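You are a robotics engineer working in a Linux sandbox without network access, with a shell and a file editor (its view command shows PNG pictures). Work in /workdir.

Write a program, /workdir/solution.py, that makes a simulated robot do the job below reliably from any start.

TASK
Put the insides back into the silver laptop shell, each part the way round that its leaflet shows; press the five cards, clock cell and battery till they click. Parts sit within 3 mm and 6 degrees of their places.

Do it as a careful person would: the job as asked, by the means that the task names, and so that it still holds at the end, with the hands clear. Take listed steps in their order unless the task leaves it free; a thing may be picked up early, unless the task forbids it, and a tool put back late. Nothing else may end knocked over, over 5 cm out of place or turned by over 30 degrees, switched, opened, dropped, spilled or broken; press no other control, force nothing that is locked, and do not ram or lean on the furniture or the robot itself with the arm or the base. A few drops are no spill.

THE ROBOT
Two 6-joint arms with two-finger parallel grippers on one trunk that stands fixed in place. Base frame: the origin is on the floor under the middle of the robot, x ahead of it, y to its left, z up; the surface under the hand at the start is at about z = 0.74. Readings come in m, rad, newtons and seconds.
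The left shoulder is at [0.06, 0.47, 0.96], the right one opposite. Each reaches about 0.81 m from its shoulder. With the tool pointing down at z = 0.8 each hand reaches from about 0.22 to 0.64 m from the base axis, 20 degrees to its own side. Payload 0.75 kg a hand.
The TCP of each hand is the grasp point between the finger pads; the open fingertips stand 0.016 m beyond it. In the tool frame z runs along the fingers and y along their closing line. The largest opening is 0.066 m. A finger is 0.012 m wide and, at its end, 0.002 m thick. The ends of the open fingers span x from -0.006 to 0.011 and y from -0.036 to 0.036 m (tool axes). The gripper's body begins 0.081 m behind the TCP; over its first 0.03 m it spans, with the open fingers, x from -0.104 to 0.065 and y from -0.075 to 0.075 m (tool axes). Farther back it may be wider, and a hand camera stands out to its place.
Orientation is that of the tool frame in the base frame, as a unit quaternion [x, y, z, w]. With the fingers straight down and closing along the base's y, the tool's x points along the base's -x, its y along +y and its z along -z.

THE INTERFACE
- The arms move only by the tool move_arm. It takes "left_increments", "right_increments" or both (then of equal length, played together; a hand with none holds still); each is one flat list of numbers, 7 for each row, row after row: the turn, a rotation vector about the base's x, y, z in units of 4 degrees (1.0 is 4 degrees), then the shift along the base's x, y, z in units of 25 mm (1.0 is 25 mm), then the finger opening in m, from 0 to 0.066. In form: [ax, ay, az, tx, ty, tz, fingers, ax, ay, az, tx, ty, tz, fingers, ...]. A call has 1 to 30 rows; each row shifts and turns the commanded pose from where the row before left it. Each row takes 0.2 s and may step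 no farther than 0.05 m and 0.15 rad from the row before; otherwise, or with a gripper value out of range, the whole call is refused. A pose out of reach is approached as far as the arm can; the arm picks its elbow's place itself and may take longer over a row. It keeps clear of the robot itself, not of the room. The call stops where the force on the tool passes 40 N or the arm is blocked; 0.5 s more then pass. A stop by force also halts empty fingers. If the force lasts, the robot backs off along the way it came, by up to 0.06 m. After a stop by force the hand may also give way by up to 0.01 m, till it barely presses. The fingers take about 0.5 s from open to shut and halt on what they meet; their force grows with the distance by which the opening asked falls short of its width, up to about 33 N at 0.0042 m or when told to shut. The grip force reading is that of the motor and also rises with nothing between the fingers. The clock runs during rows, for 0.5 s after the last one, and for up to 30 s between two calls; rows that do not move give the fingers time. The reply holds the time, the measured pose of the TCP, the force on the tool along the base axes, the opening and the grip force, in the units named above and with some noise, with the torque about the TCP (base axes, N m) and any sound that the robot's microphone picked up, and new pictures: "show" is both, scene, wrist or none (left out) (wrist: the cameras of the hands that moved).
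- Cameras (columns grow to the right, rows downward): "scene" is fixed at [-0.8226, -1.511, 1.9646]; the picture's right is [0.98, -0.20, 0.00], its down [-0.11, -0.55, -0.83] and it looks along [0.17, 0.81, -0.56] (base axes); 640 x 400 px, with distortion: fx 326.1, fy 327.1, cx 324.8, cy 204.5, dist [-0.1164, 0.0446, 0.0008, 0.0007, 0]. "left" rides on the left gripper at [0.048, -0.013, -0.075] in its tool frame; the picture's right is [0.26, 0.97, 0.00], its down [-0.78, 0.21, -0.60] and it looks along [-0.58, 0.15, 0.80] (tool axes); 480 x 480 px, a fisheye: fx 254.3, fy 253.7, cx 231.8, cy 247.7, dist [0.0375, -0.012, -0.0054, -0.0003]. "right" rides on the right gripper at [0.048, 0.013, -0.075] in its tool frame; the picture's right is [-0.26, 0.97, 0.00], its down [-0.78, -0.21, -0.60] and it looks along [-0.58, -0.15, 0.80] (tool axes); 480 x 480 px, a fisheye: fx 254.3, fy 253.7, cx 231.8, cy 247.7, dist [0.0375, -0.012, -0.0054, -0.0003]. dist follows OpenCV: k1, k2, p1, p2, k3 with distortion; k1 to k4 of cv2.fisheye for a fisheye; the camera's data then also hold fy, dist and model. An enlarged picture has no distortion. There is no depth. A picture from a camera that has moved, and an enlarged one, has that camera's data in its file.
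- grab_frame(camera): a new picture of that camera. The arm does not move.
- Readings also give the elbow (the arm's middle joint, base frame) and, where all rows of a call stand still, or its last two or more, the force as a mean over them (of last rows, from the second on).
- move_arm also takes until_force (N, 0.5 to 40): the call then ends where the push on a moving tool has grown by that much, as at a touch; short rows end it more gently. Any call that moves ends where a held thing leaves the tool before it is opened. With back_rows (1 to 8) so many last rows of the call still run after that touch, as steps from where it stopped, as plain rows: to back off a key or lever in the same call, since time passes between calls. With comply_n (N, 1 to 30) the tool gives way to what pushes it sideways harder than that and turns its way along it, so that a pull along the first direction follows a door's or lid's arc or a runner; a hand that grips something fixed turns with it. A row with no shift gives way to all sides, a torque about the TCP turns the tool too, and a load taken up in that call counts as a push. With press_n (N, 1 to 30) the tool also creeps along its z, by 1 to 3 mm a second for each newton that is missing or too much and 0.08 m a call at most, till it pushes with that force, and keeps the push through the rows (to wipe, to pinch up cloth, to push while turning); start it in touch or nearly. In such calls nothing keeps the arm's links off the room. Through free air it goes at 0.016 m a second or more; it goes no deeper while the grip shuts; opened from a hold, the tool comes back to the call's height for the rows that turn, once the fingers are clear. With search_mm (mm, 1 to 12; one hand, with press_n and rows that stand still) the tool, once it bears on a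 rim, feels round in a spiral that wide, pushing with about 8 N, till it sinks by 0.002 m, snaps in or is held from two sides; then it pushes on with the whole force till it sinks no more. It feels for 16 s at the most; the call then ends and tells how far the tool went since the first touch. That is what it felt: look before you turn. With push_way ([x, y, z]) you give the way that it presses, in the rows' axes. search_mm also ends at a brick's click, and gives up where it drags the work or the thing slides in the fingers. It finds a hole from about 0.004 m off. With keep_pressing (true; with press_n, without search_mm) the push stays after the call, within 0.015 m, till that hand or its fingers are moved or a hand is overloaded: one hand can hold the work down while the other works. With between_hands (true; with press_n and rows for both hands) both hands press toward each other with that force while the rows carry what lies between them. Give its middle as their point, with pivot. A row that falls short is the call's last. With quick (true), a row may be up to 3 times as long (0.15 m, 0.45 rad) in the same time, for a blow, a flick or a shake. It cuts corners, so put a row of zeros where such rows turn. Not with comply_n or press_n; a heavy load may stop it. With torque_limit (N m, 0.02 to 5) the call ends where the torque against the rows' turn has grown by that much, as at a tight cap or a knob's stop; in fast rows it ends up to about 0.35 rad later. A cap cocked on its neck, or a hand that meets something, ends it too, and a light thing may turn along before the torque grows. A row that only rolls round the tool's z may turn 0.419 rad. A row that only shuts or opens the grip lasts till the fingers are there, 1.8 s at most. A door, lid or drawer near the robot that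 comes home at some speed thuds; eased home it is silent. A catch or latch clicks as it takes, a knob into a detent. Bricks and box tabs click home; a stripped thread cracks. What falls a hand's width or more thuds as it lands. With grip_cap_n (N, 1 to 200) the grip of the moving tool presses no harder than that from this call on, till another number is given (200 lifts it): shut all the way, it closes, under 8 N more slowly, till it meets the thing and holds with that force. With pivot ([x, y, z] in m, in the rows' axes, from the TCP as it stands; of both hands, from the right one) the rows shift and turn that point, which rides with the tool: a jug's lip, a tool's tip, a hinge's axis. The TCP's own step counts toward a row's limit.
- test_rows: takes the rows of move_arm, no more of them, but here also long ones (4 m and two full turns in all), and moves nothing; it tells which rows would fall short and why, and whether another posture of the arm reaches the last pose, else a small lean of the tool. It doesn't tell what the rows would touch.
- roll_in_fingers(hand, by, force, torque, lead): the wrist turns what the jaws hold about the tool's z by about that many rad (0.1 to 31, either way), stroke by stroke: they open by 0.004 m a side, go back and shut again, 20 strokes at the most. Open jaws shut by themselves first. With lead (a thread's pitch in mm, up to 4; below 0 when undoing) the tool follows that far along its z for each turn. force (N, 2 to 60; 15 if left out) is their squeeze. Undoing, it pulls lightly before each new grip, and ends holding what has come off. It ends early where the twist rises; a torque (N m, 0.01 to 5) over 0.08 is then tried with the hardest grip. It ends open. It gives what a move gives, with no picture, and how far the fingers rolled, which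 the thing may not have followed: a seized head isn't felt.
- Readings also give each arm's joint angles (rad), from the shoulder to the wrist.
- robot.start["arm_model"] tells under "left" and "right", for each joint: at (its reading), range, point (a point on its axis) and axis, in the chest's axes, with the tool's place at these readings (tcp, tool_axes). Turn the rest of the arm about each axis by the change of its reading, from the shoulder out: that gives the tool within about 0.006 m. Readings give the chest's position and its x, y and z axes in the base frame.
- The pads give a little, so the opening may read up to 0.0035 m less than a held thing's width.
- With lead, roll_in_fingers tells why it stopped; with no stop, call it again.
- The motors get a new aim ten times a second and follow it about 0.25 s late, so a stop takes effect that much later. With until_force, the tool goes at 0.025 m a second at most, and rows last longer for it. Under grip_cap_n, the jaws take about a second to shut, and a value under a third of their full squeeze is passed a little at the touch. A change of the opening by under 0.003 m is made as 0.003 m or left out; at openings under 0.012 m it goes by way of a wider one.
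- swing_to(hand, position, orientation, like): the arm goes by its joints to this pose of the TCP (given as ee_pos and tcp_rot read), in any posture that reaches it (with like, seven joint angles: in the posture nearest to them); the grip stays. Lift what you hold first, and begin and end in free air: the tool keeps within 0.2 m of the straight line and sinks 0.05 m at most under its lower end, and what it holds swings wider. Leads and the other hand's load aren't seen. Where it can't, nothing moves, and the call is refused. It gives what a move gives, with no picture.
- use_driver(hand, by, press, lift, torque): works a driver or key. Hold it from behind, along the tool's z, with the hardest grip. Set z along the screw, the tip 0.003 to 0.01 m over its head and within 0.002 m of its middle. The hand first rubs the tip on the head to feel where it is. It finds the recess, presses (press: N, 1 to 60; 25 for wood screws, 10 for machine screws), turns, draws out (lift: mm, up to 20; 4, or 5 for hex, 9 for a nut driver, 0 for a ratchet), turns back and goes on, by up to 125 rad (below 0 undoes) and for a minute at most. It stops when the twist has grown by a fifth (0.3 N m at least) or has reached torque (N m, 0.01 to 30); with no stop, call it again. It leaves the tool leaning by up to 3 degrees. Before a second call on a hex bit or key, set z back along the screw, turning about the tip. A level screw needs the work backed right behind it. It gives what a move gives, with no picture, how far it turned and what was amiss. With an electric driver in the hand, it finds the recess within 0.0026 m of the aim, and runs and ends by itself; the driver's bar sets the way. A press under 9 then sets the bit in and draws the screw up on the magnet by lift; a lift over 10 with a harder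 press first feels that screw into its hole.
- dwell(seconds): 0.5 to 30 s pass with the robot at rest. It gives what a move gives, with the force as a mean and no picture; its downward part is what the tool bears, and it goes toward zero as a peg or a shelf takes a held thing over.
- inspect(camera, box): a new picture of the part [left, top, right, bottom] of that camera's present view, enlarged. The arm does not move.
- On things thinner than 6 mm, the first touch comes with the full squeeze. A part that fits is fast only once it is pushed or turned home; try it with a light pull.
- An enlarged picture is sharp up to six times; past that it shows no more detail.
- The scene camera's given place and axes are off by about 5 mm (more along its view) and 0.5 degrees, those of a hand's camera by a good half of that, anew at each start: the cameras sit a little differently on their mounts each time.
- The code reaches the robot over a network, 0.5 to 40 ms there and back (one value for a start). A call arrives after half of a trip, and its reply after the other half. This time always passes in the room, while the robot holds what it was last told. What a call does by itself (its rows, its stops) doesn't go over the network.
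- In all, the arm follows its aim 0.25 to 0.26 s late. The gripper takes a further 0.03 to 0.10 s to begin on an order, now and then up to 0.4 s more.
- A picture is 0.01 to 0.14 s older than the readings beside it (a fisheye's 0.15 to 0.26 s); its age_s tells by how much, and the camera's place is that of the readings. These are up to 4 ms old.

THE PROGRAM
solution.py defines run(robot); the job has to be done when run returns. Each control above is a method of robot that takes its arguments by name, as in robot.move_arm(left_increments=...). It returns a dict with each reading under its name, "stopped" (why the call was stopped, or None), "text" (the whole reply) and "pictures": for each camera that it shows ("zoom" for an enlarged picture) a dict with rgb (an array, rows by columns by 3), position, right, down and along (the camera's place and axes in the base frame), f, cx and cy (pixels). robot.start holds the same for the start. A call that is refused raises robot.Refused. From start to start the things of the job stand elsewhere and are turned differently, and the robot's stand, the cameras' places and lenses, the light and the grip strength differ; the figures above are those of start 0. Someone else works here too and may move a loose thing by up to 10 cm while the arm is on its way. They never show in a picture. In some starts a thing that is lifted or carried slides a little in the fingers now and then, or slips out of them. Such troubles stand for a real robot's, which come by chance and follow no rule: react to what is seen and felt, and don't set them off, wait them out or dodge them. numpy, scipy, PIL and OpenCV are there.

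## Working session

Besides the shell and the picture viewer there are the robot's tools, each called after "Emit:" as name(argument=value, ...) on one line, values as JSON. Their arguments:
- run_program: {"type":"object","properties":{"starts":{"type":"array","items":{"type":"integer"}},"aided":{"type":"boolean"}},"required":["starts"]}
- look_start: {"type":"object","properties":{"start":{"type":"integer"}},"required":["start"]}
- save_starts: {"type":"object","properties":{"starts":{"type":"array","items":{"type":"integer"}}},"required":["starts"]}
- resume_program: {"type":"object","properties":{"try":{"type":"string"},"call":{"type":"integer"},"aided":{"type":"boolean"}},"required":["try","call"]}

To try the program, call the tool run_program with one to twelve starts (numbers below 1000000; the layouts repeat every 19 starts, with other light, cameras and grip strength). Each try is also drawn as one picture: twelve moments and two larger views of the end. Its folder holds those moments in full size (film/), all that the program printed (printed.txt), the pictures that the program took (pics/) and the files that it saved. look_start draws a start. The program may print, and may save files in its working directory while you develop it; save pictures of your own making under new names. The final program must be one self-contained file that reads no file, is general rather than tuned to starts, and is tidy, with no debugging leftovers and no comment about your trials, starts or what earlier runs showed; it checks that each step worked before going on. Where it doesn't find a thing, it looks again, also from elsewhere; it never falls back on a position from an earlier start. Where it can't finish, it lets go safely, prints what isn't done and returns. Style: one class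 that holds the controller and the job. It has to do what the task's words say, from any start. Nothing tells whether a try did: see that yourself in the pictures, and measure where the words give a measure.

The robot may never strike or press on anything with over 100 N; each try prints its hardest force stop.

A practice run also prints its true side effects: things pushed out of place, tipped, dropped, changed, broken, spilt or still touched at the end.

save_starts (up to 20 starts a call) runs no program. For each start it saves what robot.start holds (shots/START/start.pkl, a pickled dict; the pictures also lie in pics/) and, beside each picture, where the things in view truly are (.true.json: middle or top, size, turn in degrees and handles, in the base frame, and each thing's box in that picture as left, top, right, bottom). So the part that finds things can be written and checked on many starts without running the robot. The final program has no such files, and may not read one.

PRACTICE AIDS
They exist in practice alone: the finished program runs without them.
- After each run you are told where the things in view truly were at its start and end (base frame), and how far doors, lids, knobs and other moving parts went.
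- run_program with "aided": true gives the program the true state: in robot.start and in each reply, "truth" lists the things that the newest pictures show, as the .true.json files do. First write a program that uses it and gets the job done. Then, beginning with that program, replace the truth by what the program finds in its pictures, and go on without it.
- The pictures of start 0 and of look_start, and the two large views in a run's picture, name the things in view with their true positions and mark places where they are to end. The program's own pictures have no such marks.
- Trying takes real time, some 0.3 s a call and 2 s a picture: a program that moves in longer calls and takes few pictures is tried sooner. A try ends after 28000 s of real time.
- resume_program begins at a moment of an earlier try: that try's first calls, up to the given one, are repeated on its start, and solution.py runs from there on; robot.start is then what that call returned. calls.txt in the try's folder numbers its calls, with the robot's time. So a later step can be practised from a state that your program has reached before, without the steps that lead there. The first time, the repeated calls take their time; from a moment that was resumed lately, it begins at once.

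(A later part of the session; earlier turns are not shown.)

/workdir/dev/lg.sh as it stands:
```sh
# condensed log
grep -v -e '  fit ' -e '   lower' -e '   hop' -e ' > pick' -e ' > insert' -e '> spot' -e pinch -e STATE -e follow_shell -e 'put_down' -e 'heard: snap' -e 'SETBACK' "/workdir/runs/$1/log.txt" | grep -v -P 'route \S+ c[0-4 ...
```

Emit:
run_program(starts=[40,2,21,38,0,19], aided=true)

```text
start 40: the program ran to its end; ended at 422 s after 223 calls; force stops 0; side effects: none; picture: runs/060_start40/film.png
truly, at the start (base frame, m): silver laptop shell middle [0.376, -0.015, 0.749], turned 88.0 degrees; blue main board middle [0.374, 0.28, 0.748], turned -85.0 degrees; black blower middle [0.281, 0.459, 0.745], turned 2.0 degrees; disk caddy middle [0.378, 0.445, 0.745], turned 168.0 degrees; slim disc drive middle [0.313, -0.322, 0.747], turned 19.0 degrees; card reader middle [0.355, -0.456, 0.744], turned 45.0 degrees; small port board middle [0.713, -0.354, 0.744], turned 32.0 degrees; yellow charging jack middle [0.421, -0.291, 0.747], turned 164.0 degrees; small speaker middle [0.716, 0.337, 0.746], turned -43.0 degrees; left lid hinge middle [0.568, 0.166, 0.766], turned 79.0 degrees; small speaker middle [0.728, -0.267, 0.746], turned 179.0 degrees; right lid hinge middle [0.631, 0.091, 0.766], turned 82.0 degrees; copper heat pipe middle [0.55, 0.312, 0.753], turned -95.0 degrees; dual core chip middle [0.585, -0.461, 0.755], turned 1.0 degrees; long battery block middle [0.613, -0.072, 0.749], turned 119.0 degrees; memory card middle [0.583, -0.265, 0.754], turned -89.0 degrees
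truly, at the end (base frame, m): silver laptop shell middle [0.377, -0.003, 0.749], turned 87.0 degrees; blue main board middle [0.374, 0.28, 0.748], turned -85.0 degrees; black blower middle [0.281, 0.459, 0.745], turned 2.0 degrees; disk caddy middle [0.378, 0.445, 0.745], turned 168.0 degrees; slim disc drive middle [0.355, 0.02, 0.76], turned 7.0 degrees; card reader middle [0.355, -0.456, 0.744], turned 45.0 degrees; small port board middle [0.713, -0.354, 0.744], turned 32.0 degrees; yellow charging jack middle [0.421, -0.291, 0.747], turned 164.0 degrees; small speaker middle [0.716, 0.337, 0.746], turned -43.0 degrees; left lid hinge middle [0.568, 0.166, 0.766], turned 79.0 degrees; small speaker middle [0.728, -0.267, 0.746], turned 179.0 degrees; right lid hinge middle [0.631, 0.091, 0.766], turned 82.0 degrees; copper heat pipe middle [0.55, 0.312, 0.753], turned -95.0 degrees; dual core chip middle [0.585, -0.461, 0.755], turned 1.0 degrees; long battery block middle [0.613, -0.072, 0.749], turned 119.0 degrees; memory card middle [0.583, -0.265, 0.754], turned -89.0 degrees

start 2: the program crashed; ended at 322 s after 133 calls; force stops 0; side effects: none; picture: runs/060_start2/film.png
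truly, at the start (base frame, m): silver laptop shell middle [0.376, -0.015, 0.749], turned 88.0 degrees; blue main board middle [0.374, 0.28, 0.748], turned -85.0 degrees; black blower middle [0.281, 0.459, 0.745], turned 2.0 degrees; disk caddy middle [0.378, 0.445, 0.745], turned 168.0 degrees; slim disc drive middle [0.312, -0.323, 0.747], turned 19.0 degrees; card reader middle [0.355, -0.457, 0.744], turned 45.0 degrees; small port board middle [0.713, -0.355, 0.744], turned 32.0 degrees; yellow charging jack middle [0.421, -0.291, 0.747], turned 164.0 degrees; small speaker middle [0.716, 0.337, 0.746], turned -43.0 degrees; left lid hinge middle [0.568, 0.165, 0.766], turned 79.0 degrees; small speaker middle [0.728, -0.267, 0.746], turned 179.0 degrees; right lid hinge middle [0.631, 0.091, 0.766], turned 82.0 degrees; copper heat pipe middle [0.55, 0.312, 0.753], turned -95.0 degrees; dual core chip middle [0.585, -0.461, 0.755], turned 1.0 degrees; long battery block middle [0.613, -0.073, 0.749], turned 119.0 degrees; memory card middle [0.583, -0.265, 0.754], turned -89.0 degrees
truly, at the end (base frame, m): silver laptop shell middle [0.378, 0.0, 0.749], turned 87.0 degrees; blue main board middle [0.374, 0.28, 0.748], turned -85.0 degrees; black blower middle [0.281, 0.459, 0.745], turned 2.0 degrees; disk caddy middle [0.378, 0.445, 0.745], turned 168.0 degrees; slim disc drive middle [0.295, -0.262, 0.747], turned -93.0 degrees; card reader middle [0.355, -0.457, 0.744], turned 45.0 degrees; small port board middle [0.713, -0.355, 0.744], turned 32.0 degrees; yellow charging jack middle [0.421, -0.291, 0.747], turned 164.0 degrees; small speaker middle [0.716, 0.337, 0.746], turned -43.0 degrees; left lid hinge middle [0.568, 0.165, 0.766], turned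 79.0 degrees; small speaker middle [0.728, -0.267, 0.746], turned 179.0 degrees; right lid hinge middle [0.631, 0.091, 0.766], turned 82.0 degrees; copper heat pipe middle [0.55, 0.312, 0.753], turned -95.0 degrees; dual core chip middle [0.585, -0.461, 0.755], turned 1.0 degrees; long battery block middle [0.613, -0.073, 0.749], turned 119.0 degrees; memory card middle [0.583, -0.265, 0.754], turned -89.0 degrees
Traceback (most recent call last):
  File "solution.py", line 2200, in run
    a.locate(p);place=a.shell.pose@flat((-.02,0,.02)[i%3],.0845,.004,np.pi/2);o=grips(p.kind)
                                                                                ~~~~~^^^^^^^^
  File "solution.py", line 411, in grips
    found, pinches, askew = [], PINCHES[kind] + TOWING.get(kind, []) * rough, (-30, -15, 0, 15, 30) if rough else (0,)
                                ~~~~~~~^^^^^^
KeyError: 'drive'

start 21: the program crashed; ended at 321 s after 132 calls; force stops 0; side effects: none; picture: runs/060_start21/film.png
truly, at the start (base frame, m): silver laptop shell middle [0.376, -0.015, 0.749], turned 88.0 degrees; blue main board middle [0.374, 0.28, 0.748], turned -85.0 degrees; black blower middle [0.281, 0.459, 0.745], turned 2.0 degrees; disk caddy middle [0.378, 0.445, 0.745], turned 168.0 degrees; slim disc drive middle [0.313, -0.322, 0.747], turned 19.0 degrees; card reader middle [0.355, -0.456, 0.744], turned 45.0 degrees; small port board middle [0.713, -0.354, 0.744], turned 32.0 degrees; yellow charging jack middle [0.421, -0.291, 0.747], turned 164.0 degrees; small speaker middle [0.716, 0.337, 0.746], turned -43.0 degrees; left lid hinge middle [0.568, 0.166, 0.766], turned 79.0 degrees; small speaker middle [0.728, -0.267, 0.746], turned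 179.0 degrees; right lid hinge middle [0.631, 0.091, 0.766], turned 82.0 degrees; copper heat pipe middle [0.55, 0.312, 0.753], turned -95.0 degrees; dual core chip middle [0.585, -0.461, 0.755], turned 1.0 degrees; long battery block middle [0.613, -0.072, 0.749], turned 119.0 degrees; memory card middle [0.583, -0.265, 0.754], turned -89.0 degrees
truly, at the end (base frame, m): silver laptop shell middle [0.378, 0.0, 0.749], turned 87.0 degrees; blue main board middle [0.374, 0.28, 0.748], turned -85.0 degrees; black blower middle [0.281, 0.459, 0.745], turned 2.0 degrees; disk caddy middle [0.378, 0.445, 0.745], turned 168.0 degrees; slim disc drive middle [0.295, -0.263, 0.747], turned -93.0 degrees; card reader middle [0.355, -0.456, 0.744], turned 45.0 degrees; small port board middle [0.713, -0.354, 0.744], turned 32.0 degrees; yellow charging jack middle [0.421, -0.291, 0.747], turned 164.0 degrees; small speaker middle [0.716, 0.337, 0.746], turned -43.0 degrees; left lid hinge middle [0.568, 0.166, 0.766], turned 79.0 degrees; small speaker middle [0.728, -0.267, 0.746], turned 179.0 degrees; right lid hinge middle [0.631, 0.091, 0.766], turned 82.0 degrees; copper heat pipe middle [0.55, 0.312, 0.753], turned -95.0 degrees; dual core chip middle [0.585, -0.461, 0.755], turned 1.0 degrees; long battery block middle [0.613, -0.072, 0.749], turned 119.0 degrees; memory card middle [0.583, -0.265, 0.754], turned -89.0 degrees
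Traceback (most recent call last):
  File "solution.py", line 2200, in run
    a.locate(p);place=a.shell.pose@flat((-.02,0,.02)[i%3],.0845,.004,np.pi/2);o=grips(p.kind)
                                                                                ~~~~~^^^^^^^^
  File "solution.py", line 411, in grips
    found, pinches, askew = [], PINCHES[kind] + TOWING.get(kind, []) * rough, (-30, -15, 0, 15, 30) if rough else (0,)
                                ~~~~~~~^^^^^^
KeyError: 'drive'

start 38: the program ran to its end; ended at 371 s after 198 calls; force stops 0; side effects: none; picture: runs/060_start38/film.png
truly, at the start (base frame, m): silver laptop shell middle [0.413, 0.029, 0.749], turned 96.0 degrees; blue main board middle [0.376, 0.353, 0.748], turned -89.0 degrees; black blower middle [0.321, 0.521, 0.745], turned -95.0 degrees; disk caddy middle [0.444, 0.5, 0.745], turned -87.0 degrees; slim disc drive middle [0.39, -0.257, 0.747], turned -90.0 degrees; card reader middle [0.283, -0.407, 0.744], turned 92.0 degrees; small port board middle [0.433, -0.375, 0.744], turned -38.0 degrees; yellow charging jack middle [0.287, -0.315, 0.747], turned -154.0 degrees; small speaker middle [0.588, 0.287, 0.746], turned -88.0 degrees; left lid hinge middle [0.673, 0.413, 0.766], turned -49.0 degrees; small speaker middle [0.616, -0.101, 0.746], turned -66.0 degrees; right lid hinge middle [0.666, 0.35, 0.766], turned 83.0 degrees; copper heat pipe middle [0.56, 0.419, 0.753], turned -86.0 degrees; dual core chip middle [0.657, -0.416, 0.755], turned 5.0 degrees; long battery block middle [0.629, 0.092, 0.749], turned -76.0 degrees; memory card middle [0.639, -0.221, 0.754], turned -85.0 degrees
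truly, at the end (base frame, m): silver laptop shell middle [0.412, 0.044, 0.749], turned 95.0 degrees; blue main board middle [0.376, 0.353, 0.748], turned -89.0 degrees; black blower middle [0.321, 0.521, 0.745], turned -95.0 degrees; disk caddy middle [0.444, 0.5, 0.745], turned -87.0 degrees; slim disc drive middle [0.386, 0.063, 0.762], turned 5.0 degrees; card reader middle [0.283, -0.407, 0.744], turned 92.0 degrees; small port board middle [0.433, -0.375, 0.744], turned -38.0 degrees; yellow charging jack middle [0.287, -0.315, 0.747], turned -154.0 degrees; small speaker middle [0.588, 0.287, 0.746], turned -88.0 degrees; left lid hinge middle [0.673, 0.413, 0.766], turned -49.0 degrees; small speaker middle [0.616, -0.101, 0.746], turned -66.0 degrees; right lid hinge middle [0.666, 0.35, 0.766], turned 83.0 degrees; copper heat pipe middle [0.56, 0.419, 0.753], turned -86.0 degrees; dual core chip middle [0.657, -0.416, 0.755], turned 5.0 degrees; long battery block middle [0.629, 0.092, 0.749], turned -76.0 degrees; memory card middle [0.639, -0.221, 0.754], turned -85.0 degrees

start 0: the program ran to its end; ended at 411 s after 239 calls; force stops 0; side effects: none; picture: runs/060_start0/film.png
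truly, at the start (base frame, m): silver laptop shell middle [0.413, 0.029, 0.749], turned 96.0 degrees; blue main board middle [0.376, 0.353, 0.748], turned -89.0 degrees; black blower middle [0.321, 0.521, 0.745], turned -95.0 degrees; disk caddy middle [0.444, 0.5, 0.745], turned -87.0 degrees; slim disc drive middle [0.39, -0.257, 0.747], turned -90.0 degrees; card reader middle [0.283, -0.407, 0.744], turned 92.0 degrees; small port board middle [0.433, -0.375, 0.744], turned -38.0 degrees; yellow charging jack middle [0.287, -0.315, 0.747], turned -154.0 degrees; small speaker middle [0.588, 0.287, 0.746], turned -88.0 degrees; left lid hinge middle [0.673, 0.413, 0.766], turned -49.0 degrees; small speaker middle [0.616, -0.101, 0.746], turned -66.0 degrees; right lid hinge middle [0.666, 0.35, 0.766], turned 83.0 degrees; copper heat pipe middle [0.56, 0.419, 0.753], turned -86.0 degrees; dual core chip middle [0.657, -0.416, 0.755], turned 5.0 degrees; long battery block middle [0.629, 0.092, 0.749], turned -76.0 degrees; memory card middle [0.639, -0.221, 0.754], turned -85.0 degrees
truly, at the end (base frame, m): silver laptop shell middle [0.412, 0.045, 0.749], turned 95.0 degrees; blue main board middle [0.376, 0.353, 0.748], turned -89.0 degrees; black blower middle [0.321, 0.521, 0.745], turned -95.0 degrees; disk caddy middle [0.444, 0.5, 0.745], turned -87.0 degrees; slim disc drive middle [0.39, 0.029, 0.756], turned 12.0 degrees; card reader middle [0.283, -0.407, 0.744], turned 92.0 degrees; small port board middle [0.433, -0.375, 0.744], turned -38.0 degrees; yellow charging jack middle [0.287, -0.315, 0.747], turned -154.0 degrees; small speaker middle [0.588, 0.287, 0.746], turned -88.0 degrees; left lid hinge middle [0.673, 0.413, 0.766], turned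 -49.0 degrees; small speaker middle [0.616, -0.101, 0.746], turned -66.0 degrees; right lid hinge middle [0.666, 0.35, 0.766], turned 83.0 degrees; copper heat pipe middle [0.56, 0.419, 0.753], turned -86.0 degrees; dual core chip middle [0.657, -0.416, 0.755], turned 5.0 degrees; long battery block middle [0.629, 0.092, 0.749], turned -76.0 degrees; memory card middle [0.639, -0.221, 0.754], turned -85.0 degrees

start 19: the program crashed; ended at 254 s after 103 calls; force stops 0; side effects: none; picture: runs/060_start19/film.png
truly, at the start (base frame, m): silver laptop shell middle [0.413, 0.029, 0.749], turned 96.0 degrees; blue main board middle [0.376, 0.353, 0.748], turned -89.0 degrees; black blower middle [0.321, 0.521, 0.745], turned -95.0 degrees; disk caddy middle [0.444, 0.5, 0.745], turned -87.0 degrees; slim disc drive middle [0.39, -0.257, 0.747], turned -90.0 degrees; card reader middle [0.283, -0.407, 0.744], turned 92.0 degrees; small port board middle [0.433, -0.375, 0.744], turned -38.0 degrees; yellow charging jack middle [0.287, -0.315, 0.747], turned -154.0 degrees; small speaker middle [0.588, 0.287, 0.746], turned -88.0 degrees; left lid hinge middle [0.673, 0.413, 0.766], turned -49.0 degrees; small speaker middle [0.616, -0.101, 0.746], turned -66.0 degrees; right lid hinge middle [0.666, 0.35, 0.766], turned 83.0 degrees; copper heat pipe middle [0.56, 0.419, 0.753], turned -86.0 degrees; dual core chip middle [0.657, -0.416, 0.755], turned 5.0 degrees; long battery block middle [0.629, 0.092, 0.749], turned -76.0 degrees; memory card middle [0.639, -0.221, 0.754], turned -85.0 degrees
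truly, at the end (base frame, m): silver laptop shell middle [0.412, 0.043, 0.749], turned 95.0 degrees; blue main board middle [0.376, 0.353, 0.748], turned -89.0 degrees; black blower middle [0.321, 0.521, 0.745], turned -95.0 degrees; disk caddy middle [0.444, 0.5, 0.745], turned -87.0 degrees; slim disc drive middle [0.388, -0.226, 0.747], turned -85.0 degrees; card reader middle [0.283, -0.407, 0.744], turned 92.0 degrees; small port board middle [0.433, -0.375, 0.744], turned -38.0 degrees; yellow charging jack middle [0.287, -0.315, 0.747], turned -154.0 degrees; small speaker middle [0.588, 0.287, 0.746], turned -88.0 degrees; left lid hinge middle [0.673, 0.413, 0.766], turned -49.0 degrees; small speaker middle [0.616, -0.101, 0.746], turned -66.0 degrees; right lid hinge middle [0.666, 0.35, 0.766], turned 83.0 degrees; copper heat pipe middle [0.56, 0.419, 0.753], turned -86.0 degrees; dual core chip middle [0.657, -0.416, 0.755], turned 5.0 degrees; long battery block middle [0.629, 0.092, 0.749], turned -76.0 degrees; memory card middle [0.639, -0.221, 0.754], turned -85.0 degrees
Traceback (most recent call last):
  File "solution.py", line 2200, in run
    a.locate(p);place=a.shell.pose@flat((-.02,0,.02)[i%3],.0845,.004,np.pi/2);o=grips(p.kind)
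                                                                                ~~~~~^^^^^^^^
  File "solution.py", line 411, in grips
    found, pinches, askew = [], PINCHES[kind] + TOWING.get(kind, []) * rough, (-30, -15, 0, 15, 30) if rough else (0,)
                                ~~~~~~~^^^^^^
KeyError: 'drive'
```

```bash
cd /workdir; for s in 40 38 0; do echo == $s; grep -e RELAY -e HELD -e ' tip ' -e AFTER -e 'lower h' -e 'fit upright' -e pinch runs/060_start$s/log.txt | sed -n '/RELAY/,$p' | cut -c1-170; done
```

```text
== 40
126 RELAY 0 0.3664647211032416
128      fit upright drive q0.97 n171 [-0.5 -0.2 0.0 | -0.0 -0.0 -0.4] z0.4
132    lower h 0.2 miss [ 1.1  1.  -0.2  2.1] bear 2.7/5.3
133    pinch gap 12.1 F 29.0
135      fit upright drive q0.94 n100 [5.5 -0.2 -0.2 | -0.2 -1.5 0.4] z15.4
137      fit upright drive q0.57 n78 [-0.1 -1.2 -0.3 | -0.6 -0.0 -0.1] z31.6
137      fit upright drive q0.50 n69 [-1.2 -0.3 0.1 | -0.1 -0.6 0.1] z32.1
137      fit upright drive q0.76 n95 [1.1 -1.4 -0.7 | -0.8 0.5 -0.3] z31.2
144    lower h -1.0 miss [ 1.3  1.2  1.  -3.3] bear 5.0/3.8
145       HELD [290.0 -19.8 3.4 | 1.1 0.1 177.3] [291.4 -20.7 848.4] ([0.291, -0.02, 0.809], 176.0, 91)
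147       tip [291.4 -21.3 846.4] roll -1.3 bear 3.5 gap 16.0 ([0.292, -0.02, 0.808], -179.0, 90)
149       tip [291.4 -21.1 850. ] roll -1.3 bear -5.5 gap 16.0 ([0.292, -0.02, 0.808], -179.0, 90)
151       tip [291.3 -21.9 875.8] roll -1.3 bear -4.8 gap 16.0 ([0.292, -0.02, 0.808], -179.0, 90)
154      fit upright drive q0.96 n79 [-2.9 -0.5 -0.1 | 0.0 -0.0 -0.2] z4.2
155 AFTER [0.292, -0.02, 0.808] 90
157      fit upright drive q0.99 n82 [0.4 -0.3 -0.1 | 0.0 0.0 0.1] z4.2
157 RELAY 1 0.4013324875285839
160      fit upright drive q0.63 n168 [-0.2 0.2 -0.1 | -0.0 -0.0 -0.2] z4.1
160      fit upright drive q0.62 n164 [-3.0 0.2 -0.1 | -0.0 -0.0 -0.1] z4.1
160      fit upright drive q0.63 n167 [2.5 0.2 -0.1 | -0.0 0.0 -0.2] z4.1
160      fit upright drive q0.63 n167 [-0.2 -2.6 -0.1 | -0.0 -0.0 -0.2] z4.1
160      fit upright drive q0.63 n167 [-0.2 3.0 -0.1 | -0.0 -0.0 -0.2] z4.0
164    lower h -1.3 miss [ 0.1  0.7  1.3 -1.1] bear 2.2/5.4
165    lower h -1.1 miss [-0.2  0.3  1.1  4.5] bear 0.8/5.4
166    pinch gap 12.1 F 29.5
168      fit upright drive q0.60 n81 [-0.3 -0.6 -0.3 | -0.4 0.0 0.4] z17.1
168      fit upright drive q0.30 n37 [1.6 0.5 -0.0 | -0.0 0.4 3.6] z17.4
168      fit upright drive q0.61 n82 [3.5 -0.8 -0.3 | -0.5 0.2 0.4] z17.1
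168      fit upright drive q0.61 n84 [-0.3 -4.5 -0.2 | -0.3 0.0 0.3] z17.2
168      fit upright drive q0.61 n83 [-0.3 3.0 -0.3 | -0.7 0.0 0.4] z17.1
168      fit upright drive q0.57 n77 [-0.8 -3.6 -0.0 | -0.1 -0.0 0.1] z15.3
168      fit upright drive q0.51 n69 [-1.6 2.0 -0.1 | -0.2 0.1 -1.1] z16.2
168      fit upright drive q0.51 n67 [-0.4 -0.4 0.2 | 0.1 -0.1 1.8] z16.0
168      fit upright drive q0.46 n58 [-3.6 -1.0 -0.0 | 0.0 0.8 -2.1] z17.5
168      fit upright drive q0.35 n45 [-0.2 -0.0 -0.0 | 0.0 -0.1 2.1] z17.1
170      fit upright drive q0.70 n92 [-0.1 -0.9 -0.3 | -0.5 -0.1 -0.0] z32.7
170      fit upright drive q0.16 n22 [0.2 -0.7 0.1 | -0.3 0.2 -0.1] z33.0
170      fit upright drive q0.74 n94 [0.7 -0.7 -1.0 | -0.4 0.7 -0.1] z32.0
170      fit upright drive q0.67 n88 [-0.1 -1.2 -0.2 | -0.6 -0.0 0.0] z32.7
170      fit upright drive q0.66 n84 [-0.1 -3.3 -0.2 | -0.4 -0.0 -0.0] z32.8
181    lower h -0.0 miss [-0.6 -0.3  0.  -0. ] bear 4.2/3.7
182       HELD [292.9 1.7 4.3 | -0.1 -0.0 177.1] [293.    1.5 848.2] ([0.292, 0.001, 0.809], 75.0, 90)
184       tip [293.1   1.7 848. ] roll 0.3 bear 2.8 gap 16.0 ([0.292, 0.002, 0.808], 178.0, 90)
186       tip [293.    1.7 852.2] roll 0.4 bear -4.4 gap 16.0 ([0.292, 0.002, 0.808], 178.0, 90)
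188       tip [292.7   1.1 877.5] roll 0.4 bear -4.5 gap 16.0 ([0.292, 0.002, 0.808], 178.0, 90)
190      fit upright drive q0.93 n111 [1.2 -0.0 -0.1 | 0.0 0.0 -0.3] z4.2
191 AFTER [0.292, 0.002, 0.808] 90
193      fit upright drive q0.94 n77 [0.0 -0.3 -0.1 | 0.0 0.0 0.0] z4.1
193 RELAY 2 0.43143953388589656
195      fit upright drive q0.64 n170 [-1.6 0.5 -0.2 | 0.0 -0.0 -0.2] z4.0
195      fit upright drive q0.64 n170 [-4.1 0.5 -0.2 | 0.0 -0.0 -0.1] z3.9
195      fit upright drive q0.64 n171 [1.4 0.5 -0.2 | 0.0 0.0 -0.1] z3.9
195      fit upright drive q0.63 n169 [-1.6 -2.3 -0.2 | 0.0 -0.0 -0.2] z4.0
195      fit upright drive q0.63 n169 [-1.6 3.2 -0.2 | 0.0 -0.0 -0.2] z4.0
198    lower h 0.3 miss [ 1.1  0.7 -0.3  1.4] bear 2.4/5.2
199    pinch gap 12.1 F 28.8
201      fit upright drive q0.65 n89 [-0.8 -1.5 -0.1 | -0.6 0.1 0.3] z17.9
201      fit upright drive q0.35 n46 [-0.6 -0.8 0.2 | -0.2 -1.3 -1.5] z18.3
201      fit upright drive q0.65 n87 [3.2 -1.3 -0.2 | -0.5 0.2 0.3] z17.8
201      fit upright drive q0.64 n90 [-0.8 -5.2 -0.2 | -0.4 0.1 0.2] z17.9
201      fit upright drive q0.66 n90 [-0.8 2.6 -0.3 | -0.7 0.1 0.3] z17.8
201      fit upright drive q0.59 n80 [-1.0 -4.1 -0.0 | -0.1 -0.0 0.1] z16.0
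201      fit upright drive q0.52 n72 [-1.6 1.6 -0.0 | -0.2 0.0 -1.0] z16.8
201      fit upright drive q0.52 n68 [-0.6 3.6 -0.1 | 0.1 -0.1 1.0] z16.2
201      fit upright drive q0.40 n54 [-1.8 -0.4 0.0 | -0.0 -0.1 -1.9] z18.3
201      fit upright drive q0.42 n53 [-0.9 1.0 0.0 | 0.0 -0.2 0.9] z17.8
203      fit upright drive q0.71 n95 [-0.1 -0.5 -0.3 | -0.3 -0.0 -0.1] z33.2
203      fit upright drive q0.19 n27 [0.0 0.2 -0.0 | 0.0 0.0 -0.0] z33.4
203      fit upright drive q0.72 n93 [0.8 -4.7 -0.5 | -0.4 0.7 -0.2] z33.0
203      fit upright drive q0.70 n96 [-0.1 -3.1 -0.2 | -0.2 -0.0 -0.1] z33.2
203      fit upright drive q0.68 n90 [-0.0 -2.2 -0.1 | -0.5 -0.0 -0.0] z33.4
213    lower h -0.6 miss [ 0.6 -0.8  0.6 -2. ] bear 4.3/4.1
214       HELD [292.7 22.1 3.7 | 0.2 -0.0 177.3] [293.2  21.1 848.9] ([0.292, 0.022, 0.808], -2.0, 89)
216       tip [293.4  20.9 848.2] roll 0.7 bear 2.8 gap 16.0 ([0.292, 0.022, 0.808], -3.0, 90)
218       tip [293.2  19.1 851.4] roll 0.8 bear -4.9 gap 16.0 ([0.292, 0.022, 0.808], 175.0, 90)
220       tip [292.8  19.  876.6] roll 0.8 bear -5.7 gap 16.0 ([0.293, 0.024, 0.808], -3.0, 75)
222      fit upright drive q0.55 n33 [-7.8 4.4 -0.0 | -0.0 -0.0 9.8] z4.3
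222      fit upright drive q0.78 n89 [3.4 0.6 -0.0 | 0.0 -0.1 9.5] z4.3
223 AFTER [0.355, 0.02, 0.76] 7
== 38
103 RELAY 0 0.4247384495683973
105      fit upright drive q0.98 n113 [-0.8 -0.6 0.0 | -0.1 -0.0 0.1] z0.5
111    lower h 0.0 miss [-0.8  0.1 -0.   0.9] bear 3.0/5.5
112    pinch gap 12.2 F 23.2
114      fit upright drive q0.99 n125 [4.4 -0.9 -0.0 | -0.6 -1.5 0.3] z15.9
116      fit upright drive q0.53 n77 [-0.1 -1.0 -0.2 | -0.4 -0.0 0.1] z31.1
116      fit upright drive q0.19 n27 [0.0 -0.5 0.1 | -0.2 0.0 0.0] z31.3
116      fit upright drive q0.56 n93 [0.7 -1.6 -0.5 | -0.8 0.4 -0.6] z30.8
116      fit upright drive q0.53 n76 [-0.0 -3.6 -0.1 | -0.3 -0.0 0.1] z31.1
116      fit upright drive q0.53 n77 [-0.1 1.6 -0.2 | -0.5 -0.0 0.2] z31.0
116      fit upright drive q0.52 n74 [-0.2 0.4 0.2 | -0.0 -0.1 -0.0] z29.4
116      fit upright drive q0.40 n58 [-0.3 -0.4 0.3 | -1.1 -0.2 -0.5] z30.1
116      fit upright drive q0.43 n58 [-0.3 0.2 0.2 | 0.4 -0.2 0.2] z29.8
116      fit upright drive q0.22 n31 [0.0 2.2 -0.0 | -0.1 0.0 -0.1] z31.9
116      fit upright drive q0.35 n50 [-0.5 3.8 0.1 | -0.0 -0.3 0.2] z30.4
127    lower h -0.4 miss [-0.  -0.5  0.4 -5.1] bear 4.4/4.0
128       HELD [340.7 18.3 4.1 | -0.1 -0.0 -174.4] [341.3  19.3 848.7] ([0.332, 0.017, 0.809], 179.0, 92)
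130       tip [341.5  18.7 847.3] roll -2.0 bear 3.0 gap 16.3 ([0.333, 0.017, 0.809], -175.0, 91)
132       tip [340.8  18.2 851.9] roll -1.7 bear -3.3 gap 16.3 ([0.333, 0.017, 0.809], -175.0, 91)
134       tip [340.5  17.7 873.2] roll -1.6 bear -4.9 gap 16.3 ([0.336, 0.017, 0.809], 5.0, 89)
137      fit upright drive q1.00 n117 [-4.9 0.7 -0.1 | -0.0 -0.0 -0.7] z4.4
138 AFTER [0.334, 0.017, 0.808] 90
140      fit upright drive q0.87 n71 [0.4 -0.2 -0.1 | -0.0 0.0 -0.0] z4.3
140 RELAY 1 0.509822426493206
143      fit upright drive q0.84 n167 [0.7 0.4 -0.0 | -0.0 0.1 0.0] z4.3
147    lower h 0.2 miss [-0.2  0.3 -0.2 -0.2] bear 2.7/4.7
148    pinch gap 12.2 F 22.9
150      fit upright drive q0.63 n55 [-0.1 -0.5 -0.2 | -0.1 -0.1 0.6] z17.5
150      fit upright drive q0.64 n61 [-4.1 -0.1 -0.1 | -0.0 0.2 -0.7] z17.6
150      fit upright drive q0.69 n58 [3.5 -0.5 -0.3 | -0.1 0.2 0.6] z17.4
150      fit upright drive q0.64 n56 [-0.2 -4.0 -0.2 | 0.1 -0.1 0.7] z17.5
150      fit upright drive q0.63 n56 [-0.2 3.9 -0.1 | -0.1 -0.1 0.6] z17.6
150      fit upright drive q0.58 n50 [-0.2 -0.5 0.0 | -0.0 -0.0 0.2] z15.8
150      fit upright drive q0.54 n49 [0.7 -0.1 -0.0 | 0.0 -0.2 -0.5] z16.2
150      fit upright drive q0.71 n58 [-0.5 -2.0 -0.1 | -0.1 0.1 1.4] z16.0
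150      fit upright drive q0.53 n54 [1.5 -0.3 0.0 | 0.1 -0.3 -1.2] z17.8
150      fit upright drive q0.80 n59 [-0.3 -4.6 -0.1 | 0.1 0.5 0.5] z16.9
152      fit upright drive q0.49 n34 [0.1 -0.4 0.1 | -0.1 0.1 0.1] z33.0
152      fit upright drive q0.39 n29 [-0.2 0.1 -0.1 | 0.2 -0.2 -0.1] z32.9
152      fit upright drive q0.20 n15 [-0.0 -0.3 0.1 | -0.0 -0.0 0.0] z33.0
152      fit upright drive q0.49 n34 [0.1 -2.8 0.1 | 0.1 0.1 0.1] z33.0
152      fit upright drive q0.50 n35 [0.1 2.0 0.1 | -0.3 0.1 0.1] z33.0
152      fit upright drive q0.47 n32 [0.2 -1.1 0.1 | -0.0 0.1 0.1] z31.2
152      fit upright drive q0.52 n35 [0.1 1.2 0.1 | -0.3 0.1 0.1] z32.1
152      fit upright drive q0.46 n30 [0.2 -4.9 0.2 | 0.3 0.2 0.1] z30.7
152      fit upright drive q0.55 n36 [-0.0 2.5 -0.1 | -0.4 -0.0 0.1] z33.8
152      fit upright drive q0.64 n30 [0.2 -1.1 0.1 | 0.0 0.2 0.1] z31.9
155    lower h 8.1 miss [-1.5 -2.3 -8.1  0.1] bear 6.2/5.2
156       HELD [340.3 40.0 12.6 | 0.3 0.5 -174.7] [342.5  33.6 859.6] ([0.331, 0.04, 0.819], -82.0, 89)
158       tip [341.2  32.6 855.3] roll -1.4 bear 3.9 gap 16.3 ([0.33, 0.032, 0.808], -3.0, 90)
160       tip [340.5  31.8 858. ] roll -1.5 bear -4.8 gap 16.3 ([0.33, 0.032, 0.808], -3.0, 90)
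162       tip [340.   32.8 886.2] roll -1.7 bear -5.6 gap 16.3 ([0.33, 0.032, 0.808], -3.0, 90)
164      fit upright drive q0.70 n57 [1.3 6.4 -0.0 | -0.0 0.0 -0.6] z4.4
164      fit upright drive q0.69 n56 [-2.1 6.4 -0.1 | -0.0 -0.0 -0.6] z4.4
164      fit upright drive q0.70 n57 [4.8 6.4 -0.1 | -0.0 0.0 -0.6] z4.4
164      fit upright drive q0.72 n58 [1.4 3.0 -0.1 | -0.0 0.0 -0.6] z4.4
164      fit upright drive q0.70 n57 [1.3 9.7 -0.0 | -0.0 0.0 -0.6] z4.4
165 AFTER [0.33, 0.032, 0.808] 90
167      fit upright drive q0.71 n57 [-0.4 0.4 -0.0 | -0.0 -0.0 0.0] z4.4
167      fit upright drive q0.71 n57 [-3.9 0.4 -0.0 | -0.0 -0.0 0.0] z4.4
167      fit upright drive q0.70 n56 [3.0 0.4 -0.0 | -0.0 0.0 0.0] z4.4
167      fit upright drive q0.71 n57 [-0.4 -3.0 -0.0 | 0.0 -0.0 0.0] z4.4
167      fit upright drive q0.71 n57 [-0.4 3.7 -0.0 | -0.0 -0.0 0.0] z4.4
167 RELAY 2 0.5521582219584172
169      fit upright drive q0.99 n154 [0.5 0.7 -0.1 | 0.0 0.1 -0.2] z4.4
173    lower h -1.1 miss [ 1.   1.1  1.1 -3.8] bear 2.4/5.4
174    lower h -1.1 miss [ 0.2 -0.3  1.1 -0.5] bear 0.9/5.4
175    pinch gap 12.2 F 22.8
177      fit upright drive q0.70 n70 [-0.4 -0.7 -0.3 | -0.3 0.0 0.6] z17.0
177      fit upright drive q0.74 n97 [-5.0 -0.7 -0.3 | -0.3 0.6 -0.4] z17.0
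177      fit upright drive q0.87 n76 [2.9 -0.8 -0.3 | -0.4 0.4 0.6] z16.9
177      fit upright drive q0.91 n78 [-0.9 -4.9 -0.3 | -0.3 0.3 0.6] z16.9
177      fit upright drive q0.60 n73 [-0.3 3.2 -0.2 | -0.5 -0.0 0.5] z17.0
179      fit upright drive q0.58 n53 [-0.0 0.1 -0.2 | -0.1 -0.0 -0.0] z33.8
179      fit upright drive q0.47 n55 [-0.8 0.6 -0.7 | 0.5 -0.5 -0.3] z33.3
179      fit upright drive q0.60 n53 [0.6 -1.2 0.2 | -1.0 0.4 0.4] z34.2
179      fit upright drive q0.59 n54 [-0.0 -2.5 -0.3 | 0.1 -0.0 -0.0] z33.7
179      fit upright drive q0.61 n55 [-0.0 2.6 -0.1 | -0.3 -0.0 -0.0] z33.8
179      fit upright drive q0.51 n50 [-0.0 2.2 0.1 | -0.4 -0.0 0.0] z32.1
179      fit upright drive q0.59 n56 [-0.1 0.4 -0.2 | 0.2 -0.1 -0.0] z32.4
179      fit upright drive q0.67 n54 [0.1 -1.9 -0.1 | -0.1 0.1 0.1] z32.2
179      fit upright drive q0.47 n47 [-0.0 0.5 0.1 | 0.4 -0.0 -0.2] z34.1
179      fit upright drive q0.62 n50 [0.1 -2.9 0.1 | 0.2 0.1 0.0] z33.6
187    lower h -0.4 miss [-0.9 -0.2  0.4  0.6] bear 4.0/3.5
188       HELD [338.0 57.9 4.0 | -0.5 0.3 -174.7] [339.9  58.5 848.6] ([0.329, 0.057, 0.809], 5.0, 89)
190       tip [340.1  58.8 848. ] roll -1.5 bear 3.0 gap 16.3 ([0.328, 0.057, 0.808], 5.0, 90)
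192       tip [340.2  58.6 852.6] roll -1.7 bear -4.4 gap 16.3 ([0.329, 0.057, 0.808], 5.0, 90)
194       tip [340.2  58.4 877.6] roll -1.8 bear -5.0 gap 16.3 ([0.337, 0.062, 0.807], 5.0, 69)
197      fit upright drive q0.57 n35 [11.6 2.9 -0.0 | -0.0 0.1 0.1] z4.5
197      fit upright drive q0.62 n43 [-6.4 9.3 -0.0 | -0.0 -0.0 0.2] z4.5
197      fit upright drive q0.62 n60 [-0.0 9.2 -0.0 | -0.0 0.0 0.3] z4.5
197      fit upright drive q0.55 n34 [11.6 0.6 -0.0 | -0.0 0.1 0.2] z4.5
197      fit upright drive q0.55 n38 [11.7 -6.9 0.0 | 0.0 0.1 -0.1] z4.5
198 AFTER [0.386, 0.063, 0.762] 5
== 0
103 RELAY 0 0.4275294043484081
105      fit upright drive q0.82 n148 [-1.5 -0.1 -0.0 | -0.0 -0.0 -0.4] z0.2
109    lower h 0.3 miss [-0.8  0.1 -0.3  5.2] bear 2.9/5.5
110    pinch gap 12.0 F 33.2
112      fit upright drive q0.98 n120 [4.9 -1.1 0.1 | -0.5 -2.1 0.5] z14.0
114      fit upright drive q0.51 n71 [0.0 -0.3 -0.4 | -0.3 0.0 0.1] z29.6
114      fit upright drive q0.43 n59 [-1.1 -0.3 0.5 | -0.1 -0.5 0.1] z30.5
114      fit upright drive q0.47 n71 [0.8 -1.4 -0.7 | -0.8 0.4 -0.5] z29.2
114      fit upright drive q0.49 n69 [0.0 -2.9 -0.3 | -0.1 0.0 0.1] z29.6
114      fit upright drive q0.51 n71 [0.0 2.0 -0.3 | -0.5 0.0 0.2] z29.6
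114      fit upright drive q0.50 n70 [-0.2 0.5 0.1 | -0.1 -0.1 0.0] z28.0
114      fit upright drive q0.40 n58 [-0.3 -1.3 0.3 | -1.6 -0.1 -0.7] z28.7
114      fit upright drive q0.42 n57 [-0.4 1.5 0.0 | 0.8 -0.2 0.2] z28.3
114      fit upright drive q0.19 n27 [0.3 0.4 -0.1 | -0.4 0.1 -0.2] z30.1
114      fit upright drive q0.39 n53 [-0.7 0.6 0.3 | 0.4 -0.3 0.3] z30.1
127    lower h -0.3 miss [ 0.5 -0.5  0.3 -3.5] bear 4.9/4.3
128       HELD [339.6 20.3 4.0 | 0.4 -0.5 -174.9] [339.5  21.8 849. ] ([0.331, 0.019, 0.809], 167.0, 92)
130       tip [340.3  21.8 847.8] roll -2.9 bear 2.8 gap 16.0 ([0.332, 0.02, 0.809], -176.0, 91)
132       tip [339.7  19.6 850.9] roll -2.8 bear -3.5 gap 16.0 ([0.331, 0.02, 0.809], -176.0, 91)
134       tip [339.   18.2 876.4] roll -2.7 bear -4.9 gap 16.0 ([0.332, 0.02, 0.809], -176.0, 91)
137      fit upright drive q0.99 n117 [-4.9 -0.0 -0.1 | 0.0 -0.0 -0.9] z4.2
138 AFTER [0.333, 0.02, 0.808] 90
140      fit upright drive q0.76 n63 [0.3 -0.1 -0.0 | 0.0 0.0 -0.0] z4.1
140 RELAY 1 0.5131722264134835
143      fit upright drive q0.92 n165 [1.5 0.2 -0.0 | 0.0 0.2 -0.4] z4.1
146    lower h -2.4 miss [0.4 2.5 2.4 1.4] bear 2.0/5.5
148    lower h 0.3 miss [-0.2 -1.7 -0.3  3.5] bear 1.0/5.5
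149    pinch gap 12.0 F 32.7
151      fit upright drive q0.54 n47 [-0.2 -0.8 -0.2 | -0.2 -0.0 0.6] z16.1
151      fit upright drive q0.52 n47 [-3.8 -0.8 -0.2 | -0.3 -0.3 0.6] z16.1
151      fit upright drive q0.54 n47 [3.4 -0.8 -0.2 | -0.3 0.3 0.6] z16.1
151      fit upright drive q0.51 n45 [-0.2 -4.8 -0.2 | -0.1 -0.0 0.7] z16.1
151      fit upright drive q0.55 n46 [-0.5 3.3 -0.2 | -0.3 -0.0 0.8] z16.1
151      fit upright drive q0.49 n43 [0.2 -0.7 0.1 | -0.1 0.0 0.6] z14.5
151      fit upright drive q0.55 n49 [0.6 -0.1 -0.0 | 0.1 -0.1 -0.7] z14.5
151      fit upright drive q0.64 n49 [-0.6 -2.6 -0.2 | -0.1 0.1 1.4] z14.8
151      fit upright drive q0.50 n48 [1.0 -0.4 -0.1 | 0.1 -0.1 -2.0] z15.7
151      fit upright drive q0.71 n52 [-1.5 -4.2 0.0 | 0.1 0.4 2.6] z16.3
153      fit upright drive q0.59 n42 [0.4 -0.8 0.1 | -0.2 0.2 0.1] z33.4
153      fit upright drive q0.59 n41 [-0.4 -0.9 -0.3 | 0.1 -0.2 -0.0] z33.0
153      fit upright drive q0.16 n10 [0.4 -0.1 0.1 | 0.2 0.3 -0.0] z33.4
153      fit upright drive q0.62 n43 [0.4 -3.2 0.1 | 0.1 0.2 0.1] z33.4
153      fit upright drive q0.62 n44 [0.4 1.2 -0.1 | -0.4 0.2 0.1] z33.2
153      fit upright drive q0.51 n35 [0.4 -0.8 0.2 | -0.2 0.2 0.1] z31.7
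153      fit upright drive q0.60 n40 [0.5 1.4 0.2 | -0.2 0.3 0.0] z32.4
153      fit upright drive q0.47 n33 [0.6 -1.7 0.1 | -0.0 0.3 0.1] z31.6
153      fit upright drive q0.58 n37 [0.1 2.8 -0.0 | -0.3 0.1 -0.0] z33.7
153      fit upright drive q0.60 n33 [0.7 -2.5 0.1 | 0.1 0.4 0.1] z32.6
156    lower h 8.8 miss [-1.3 -2.8 -8.8  3.1] bear 7.5/6.5
157       HELD [339.8 42.5 13.1 | 0.3 0.9 -175.2] [340.6  37.6 860.1] ([0.329, 0.043, 0.82], -84.0, 89)
159       tip [339.7  36.1 854.5] roll -1.2 bear 3.8 gap 16.0 ([0.328, 0.036, 0.808], 35.0, 90)
161       tip [338.8  34.4 856.2] roll -1.6 bear -4.8 gap 16.0 ([0.328, 0.036, 0.808], 35.0, 90)
163       tip [338.   33.8 884.6] roll -1.7 bear -4.9 gap 16.0 ([0.328, 0.036, 0.808], 35.0, 90)
165      fit upright drive q0.73 n57 [2.0 4.6 -0.1 | -0.0 0.0 -2.3] z4.2
165      fit upright drive q0.74 n57 [-1.4 4.6 -0.1 | -0.0 -0.0 -2.3] z4.2
165      fit upright drive q0.73 n57 [5.5 4.6 -0.1 | -0.0 0.0 -2.3] z4.2
165      fit upright drive q0.73 n56 [2.0 1.2 -0.1 | -0.0 0.0 -2.4] z4.2
165      fit upright drive q0.74 n58 [2.0 8.0 -0.1 | -0.0 0.0 -2.4] z4.2
166 AFTER [0.328, 0.036, 0.808] 90
168      fit upright drive q0.73 n56 [0.3 0.2 -0.1 | -0.0 0.0 -0.0] z4.2
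168      fit upright drive q0.73 n56 [-3.2 0.2 -0.1 | -0.0 -0.0 -0.0] z4.2
168      fit upright drive q0.73 n57 [3.7 0.2 -0.1 | -0.0 0.0 -0.0] z4.2
168      fit upright drive q0.73 n56 [0.3 -3.2 -0.1 | 0.0 0.0 -0.0] z4.2
168      fit upright drive q0.73 n56 [0.3 3.6 -0.0 | -0.0 0.0 -0.0] z4.2
168 RELAY 2 0.5576780728980936
170      fit upright drive q0.87 n141 [0.4 0.6 -0.0 | 0.0 0.2 -0.5] z4.2
174    lower h -0.6 miss [0.5 0.2 0.6 2.4] bear 2.6/4.7
175    pinch gap 12.0 F 32.9
177      fit upright drive q0.61 n53 [0.1 -1.2 -0.1 | -0.3 -0.0 0.5] z17.5
177      fit upright drive q0.49 n45 [-3.4 -1.1 -0.2 | -0.2 -0.3 0.6] z17.5
177      fit upright drive q0.76 n58 [3.6 -1.2 -0.2 | -0.3 0.3 0.5] z17.5
177      fit upright drive q0.63 n53 [0.1 -5.2 -0.1 | -0.2 -0.0 0.5] z17.5
177      fit upright drive q0.58 n53 [0.1 2.8 -0.1 | -0.4 -0.0 0.5] z17.6
177      fit upright drive q0.54 n48 [0.3 1.2 0.1 | -0.2 -0.0 0.6] z15.8
177      fit upright drive q0.60 n55 [1.0 -0.3 -0.0 | 0.1 -0.1 -0.8] z16.0
177      fit upright drive q0.78 n55 [-1.0 -3.1 0.0 | -0.1 0.7 2.0] z16.1
177      fit upright drive q0.49 n44 [1.5 -0.5 -0.0 | 0.2 -0.1 -1.9] z17.4
177      fit upright drive q0.59 n40 [-0.5 -5.5 -0.1 | 0.2 1.0 0.4] z17.0
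179      fit upright drive q0.63 n43 [0.1 -0.6 -0.1 | -0.2 0.1 0.0] z33.4
179      fit upright drive q0.64 n44 [-0.6 0.3 -0.4 | 0.4 -0.4 -0.1] z33.1
179      fit upright drive q0.76 n47 [0.8 -0.3 0.3 | -0.3 0.5 0.1] z33.8
179      fit upright drive q0.61 n43 [0.1 -3.1 -0.1 | -0.1 0.1 0.1] z33.4
179      fit upright drive q0.63 n43 [0.1 1.9 -0.1 | -0.4 0.1 0.0] z33.4
179      fit upright drive q0.60 n42 [0.1 1.2 0.1 | -0.3 0.1 0.0] z31.8
179      fit upright drive q0.56 n36 [-0.0 1.2 0.0 | 0.0 -0.0 -0.1] z32.4
179      fit upright drive q0.62 n38 [0.2 -2.5 0.2 | 0.1 0.1 0.0] z31.8
179      fit upright drive q0.54 n34 [-0.2 1.9 -0.1 | -0.0 -0.1 -0.1] z33.9
179      fit upright drive q0.62 n36 [0.3 -2.9 0.1 | 0.2 0.2 0.1] z32.6
192    lower h 1.8 miss [ 0.9 -0.2 -1.8 -4.2] bear 5.8/4.5
193       HELD [335.8 59.8 6.1 | 0.3 -0.2 -174.8] [336.8  57.2 852.8] ([0.326, 0.059, 0.812], -76.0, 89)
195       tip [336.4  56.5 848.6] roll -1.2 bear 3.0 gap 16.0 ([0.326, 0.055, 0.808], 122.0, 90)
197       tip [336.1  55.7 852.2] roll -1.3 bear -5.6 gap 16.0 ([0.326, 0.055, 0.808], 122.0, 90)
199       tip [335.4  54.8 878.9] roll -1.4 bear -5.1 gap 16.0 ([0.326, 0.055, 0.808], 122.0, 90)
201      fit upright drive q0.70 n114 [0.4 3.4 -0.1 | -0.0 -0.1 -2.9] z4.2
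201      fit upright drive q0.70 n114 [-3.1 3.4 -0.1 | -0.0 -0.1 -2.8] z4.2
201      fit upright drive q0.70 n114 [3.9 3.4 -0.1 | -0.0 -0.1 -2.9] z4.2
201      fit upright drive q0.70 n114 [0.4 -0.0 -0.1 | -0.0 -0.1 -2.8] z4.2
201      fit upright drive q0.68 n112 [0.4 6.7 -0.1 | -0.0 -0.1 -2.9] z4.2
202 AFTER [0.326, 0.055, 0.808] 90
204      fit upright drive q0.82 n72 [-0.0 -0.0 -0.1 | 0.0 -0.0 0.3] z4.2
204 RELAY 3 0.5325149337151254
206      fit upright drive q0.88 n145 [0.6 -0.9 0.0 | 0.0 0.2 -0.5] z4.2
209    lower h -1.9 miss [ 1.4  2.   1.9 -0.7] bear 2.6/5.2
213    lower h 0.3 miss [-0.5 -0.8 -0.3  7.2] bear 1.7/5.2
214    pinch gap 12.0 F 32.8
216      fit upright drive q0.78 n57 [-1.3 1.1 0.1 | 0.0 0.3 0.5] z15.4
218      fit upright drive q0.60 n53 [0.0 0.4 -0.4 | -0.4 0.0 -0.0] z31.5
218      fit upright drive q0.69 n61 [-0.8 1.0 -0.8 | -0.0 -0.6 -0.2] z31.1
218      fit upright drive q0.60 n45 [0.7 -1.3 0.6 | -0.2 0.5 0.1] z32.5
218      fit upright drive q0.71 n62 [0.0 -2.1 -0.3 | -0.2 0.0 -0.0] z31.6
218      fit upright drive q0.70 n61 [0.0 2.7 -0.2 | -0.4 -0.0 -0.1] z31.7
218      fit upright drive q0.68 n58 [0.1 1.7 0.5 | 0.2 0.1 -0.0] z30.5
218      fit upright drive q0.61 n48 [-0.1 1.4 -0.0 | 0.1 -0.1 -0.1] z30.2
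218      fit upright drive q0.53 n47 [0.1 -2.3 -0.2 | -0.4 0.1 0.1] z30.2
218      fit upright drive q0.51 n39 [-0.1 0.9 -0.1 | 0.1 -0.1 -0.1] z31.5
218      fit upright drive q0.58 n41 [0.2 -1.8 0.1 | 0.1 0.2 0.0] z32.1
229    lower h -1.2 miss [-1.  -0.6  1.2 -1.9] bear 4.2/3.6
230       HELD [341.1 20.4 3.1 | 0.1 -0.0 -174.9] [341.3  23.  849.7] ([0.331, 0.019, 0.809], 3.0, 89)
232       tip [340.5  23.1 848.1] roll -1.3 bear 2.8 gap 16.0 ([0.33, 0.019, 0.808], -175.0, 90)
234       tip [340.3  23.3 853. ] roll -1.4 bear -5.6 gap 16.0 ([0.33, 0.019, 0.808], -175.0, 90)
236       tip [340.9  24.4 880. ] roll -1.3 bear -4.9 gap 16.0 ([0.332, 0.021, 0.808], 10.0, 76)
238      fit upright drive q0.31 n15 [-6.7 5.8 0.0 | -0.0 -0.0 5.0] z4.3
238      fit upright drive q0.70 n93 [5.2 0.8 0.0 | -0.0 0.1 8.3] z4.3
238      fit upright drive q0.20 n20 [10.6 -1.9 -0.0 | 0.0 0.1 -3.2] z4.3
238      fit upright drive q0.30 n14 [-6.7 2.6 0.0 | -0.0 -0.0 5.0] z4.3
238      fit upright drive q0.47 n22 [-5.4 -5.3 -0.0 | 0.0 -0.0 4.6] z4.3
239 AFTER [0.39, 0.029, 0.756] 4
```

```bash
cd /workdir && for s in 2 19; do echo == $s; bash dev/lg.sh 060_start$s 150 | tail -32; done
```

```text
== 2
0  > calibrate
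44  > sweep
82   at [313.7 -322.3 -1.2 | -0.0 0.2 -160.8] ([0.312, -0.323, 0.747], 19.0, 0)
88    shove right 45.3 to [274.7 -325.1 -1.2 | 0.0 0.2 -176.3]
90   at [274.1 -329.6 -0.7 | -0.3 0.6 -175.8] ([0.272, -0.33, 0.747], 4.0, 0)
96    shove right 46.9 to [275.0 -291.6 -0.7 | 0.2 -0.6 163.1]
98   at [273.2 -292.5 -0.8 | -0.1 -0.5 168.1] ([0.272, -0.293, 0.747], -12.0, 0)
103    shove right 104.7 to [345.0 -343.8 -0.8 | -0.2 -0.4 127.1]
105   at [337.8 -337.0 -0.7 | -0.1 -0.3 127.9] ([0.336, -0.337, 0.747], -52.0, 0)
111    shove right 98.6 to [305.1 -261.3 -0.7 | -0.1 -0.2 87.7]
113   at [300.8 -264.7 -0.6 | -0.1 -0.2 96.4] ([0.3, -0.265, 0.747], -84.0, 0)
118    shove right 5.5 to [305.1 -261.3 0.1 | -0.0 0.0 87.7]
120   at [296.6 -258.0 -0.4 | -0.0 -0.2 90.1] ([0.296, -0.259, 0.747], -90.0, 0)
120  > stand_up drive
133   at [295.9 -262.0 -2.1 | 0.0 0.3 87.1] ([0.295, -0.262, 0.747], -93.0, 0)
== 19
0  > calibrate
45  > sweep
83   at [404.6 -255.1 -0.4 | 0.0 -0.1 90.6] ([0.39, -0.257, 0.747], -90.0, 0)
88    shove right 32.9 to [401.7 -222.3 0.4 | -0.0 -0.0 96.1]
90   at [401.8 -222.8 0.3 | 0.0 -0.1 96.0] ([0.389, -0.226, 0.747], -84.0, 0)
90  > stand_up drive
103   at [400.5 -224.2 -1.2 | -0.1 0.2 95.2] ([0.388, -0.226, 0.747], -85.0, 0)
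```

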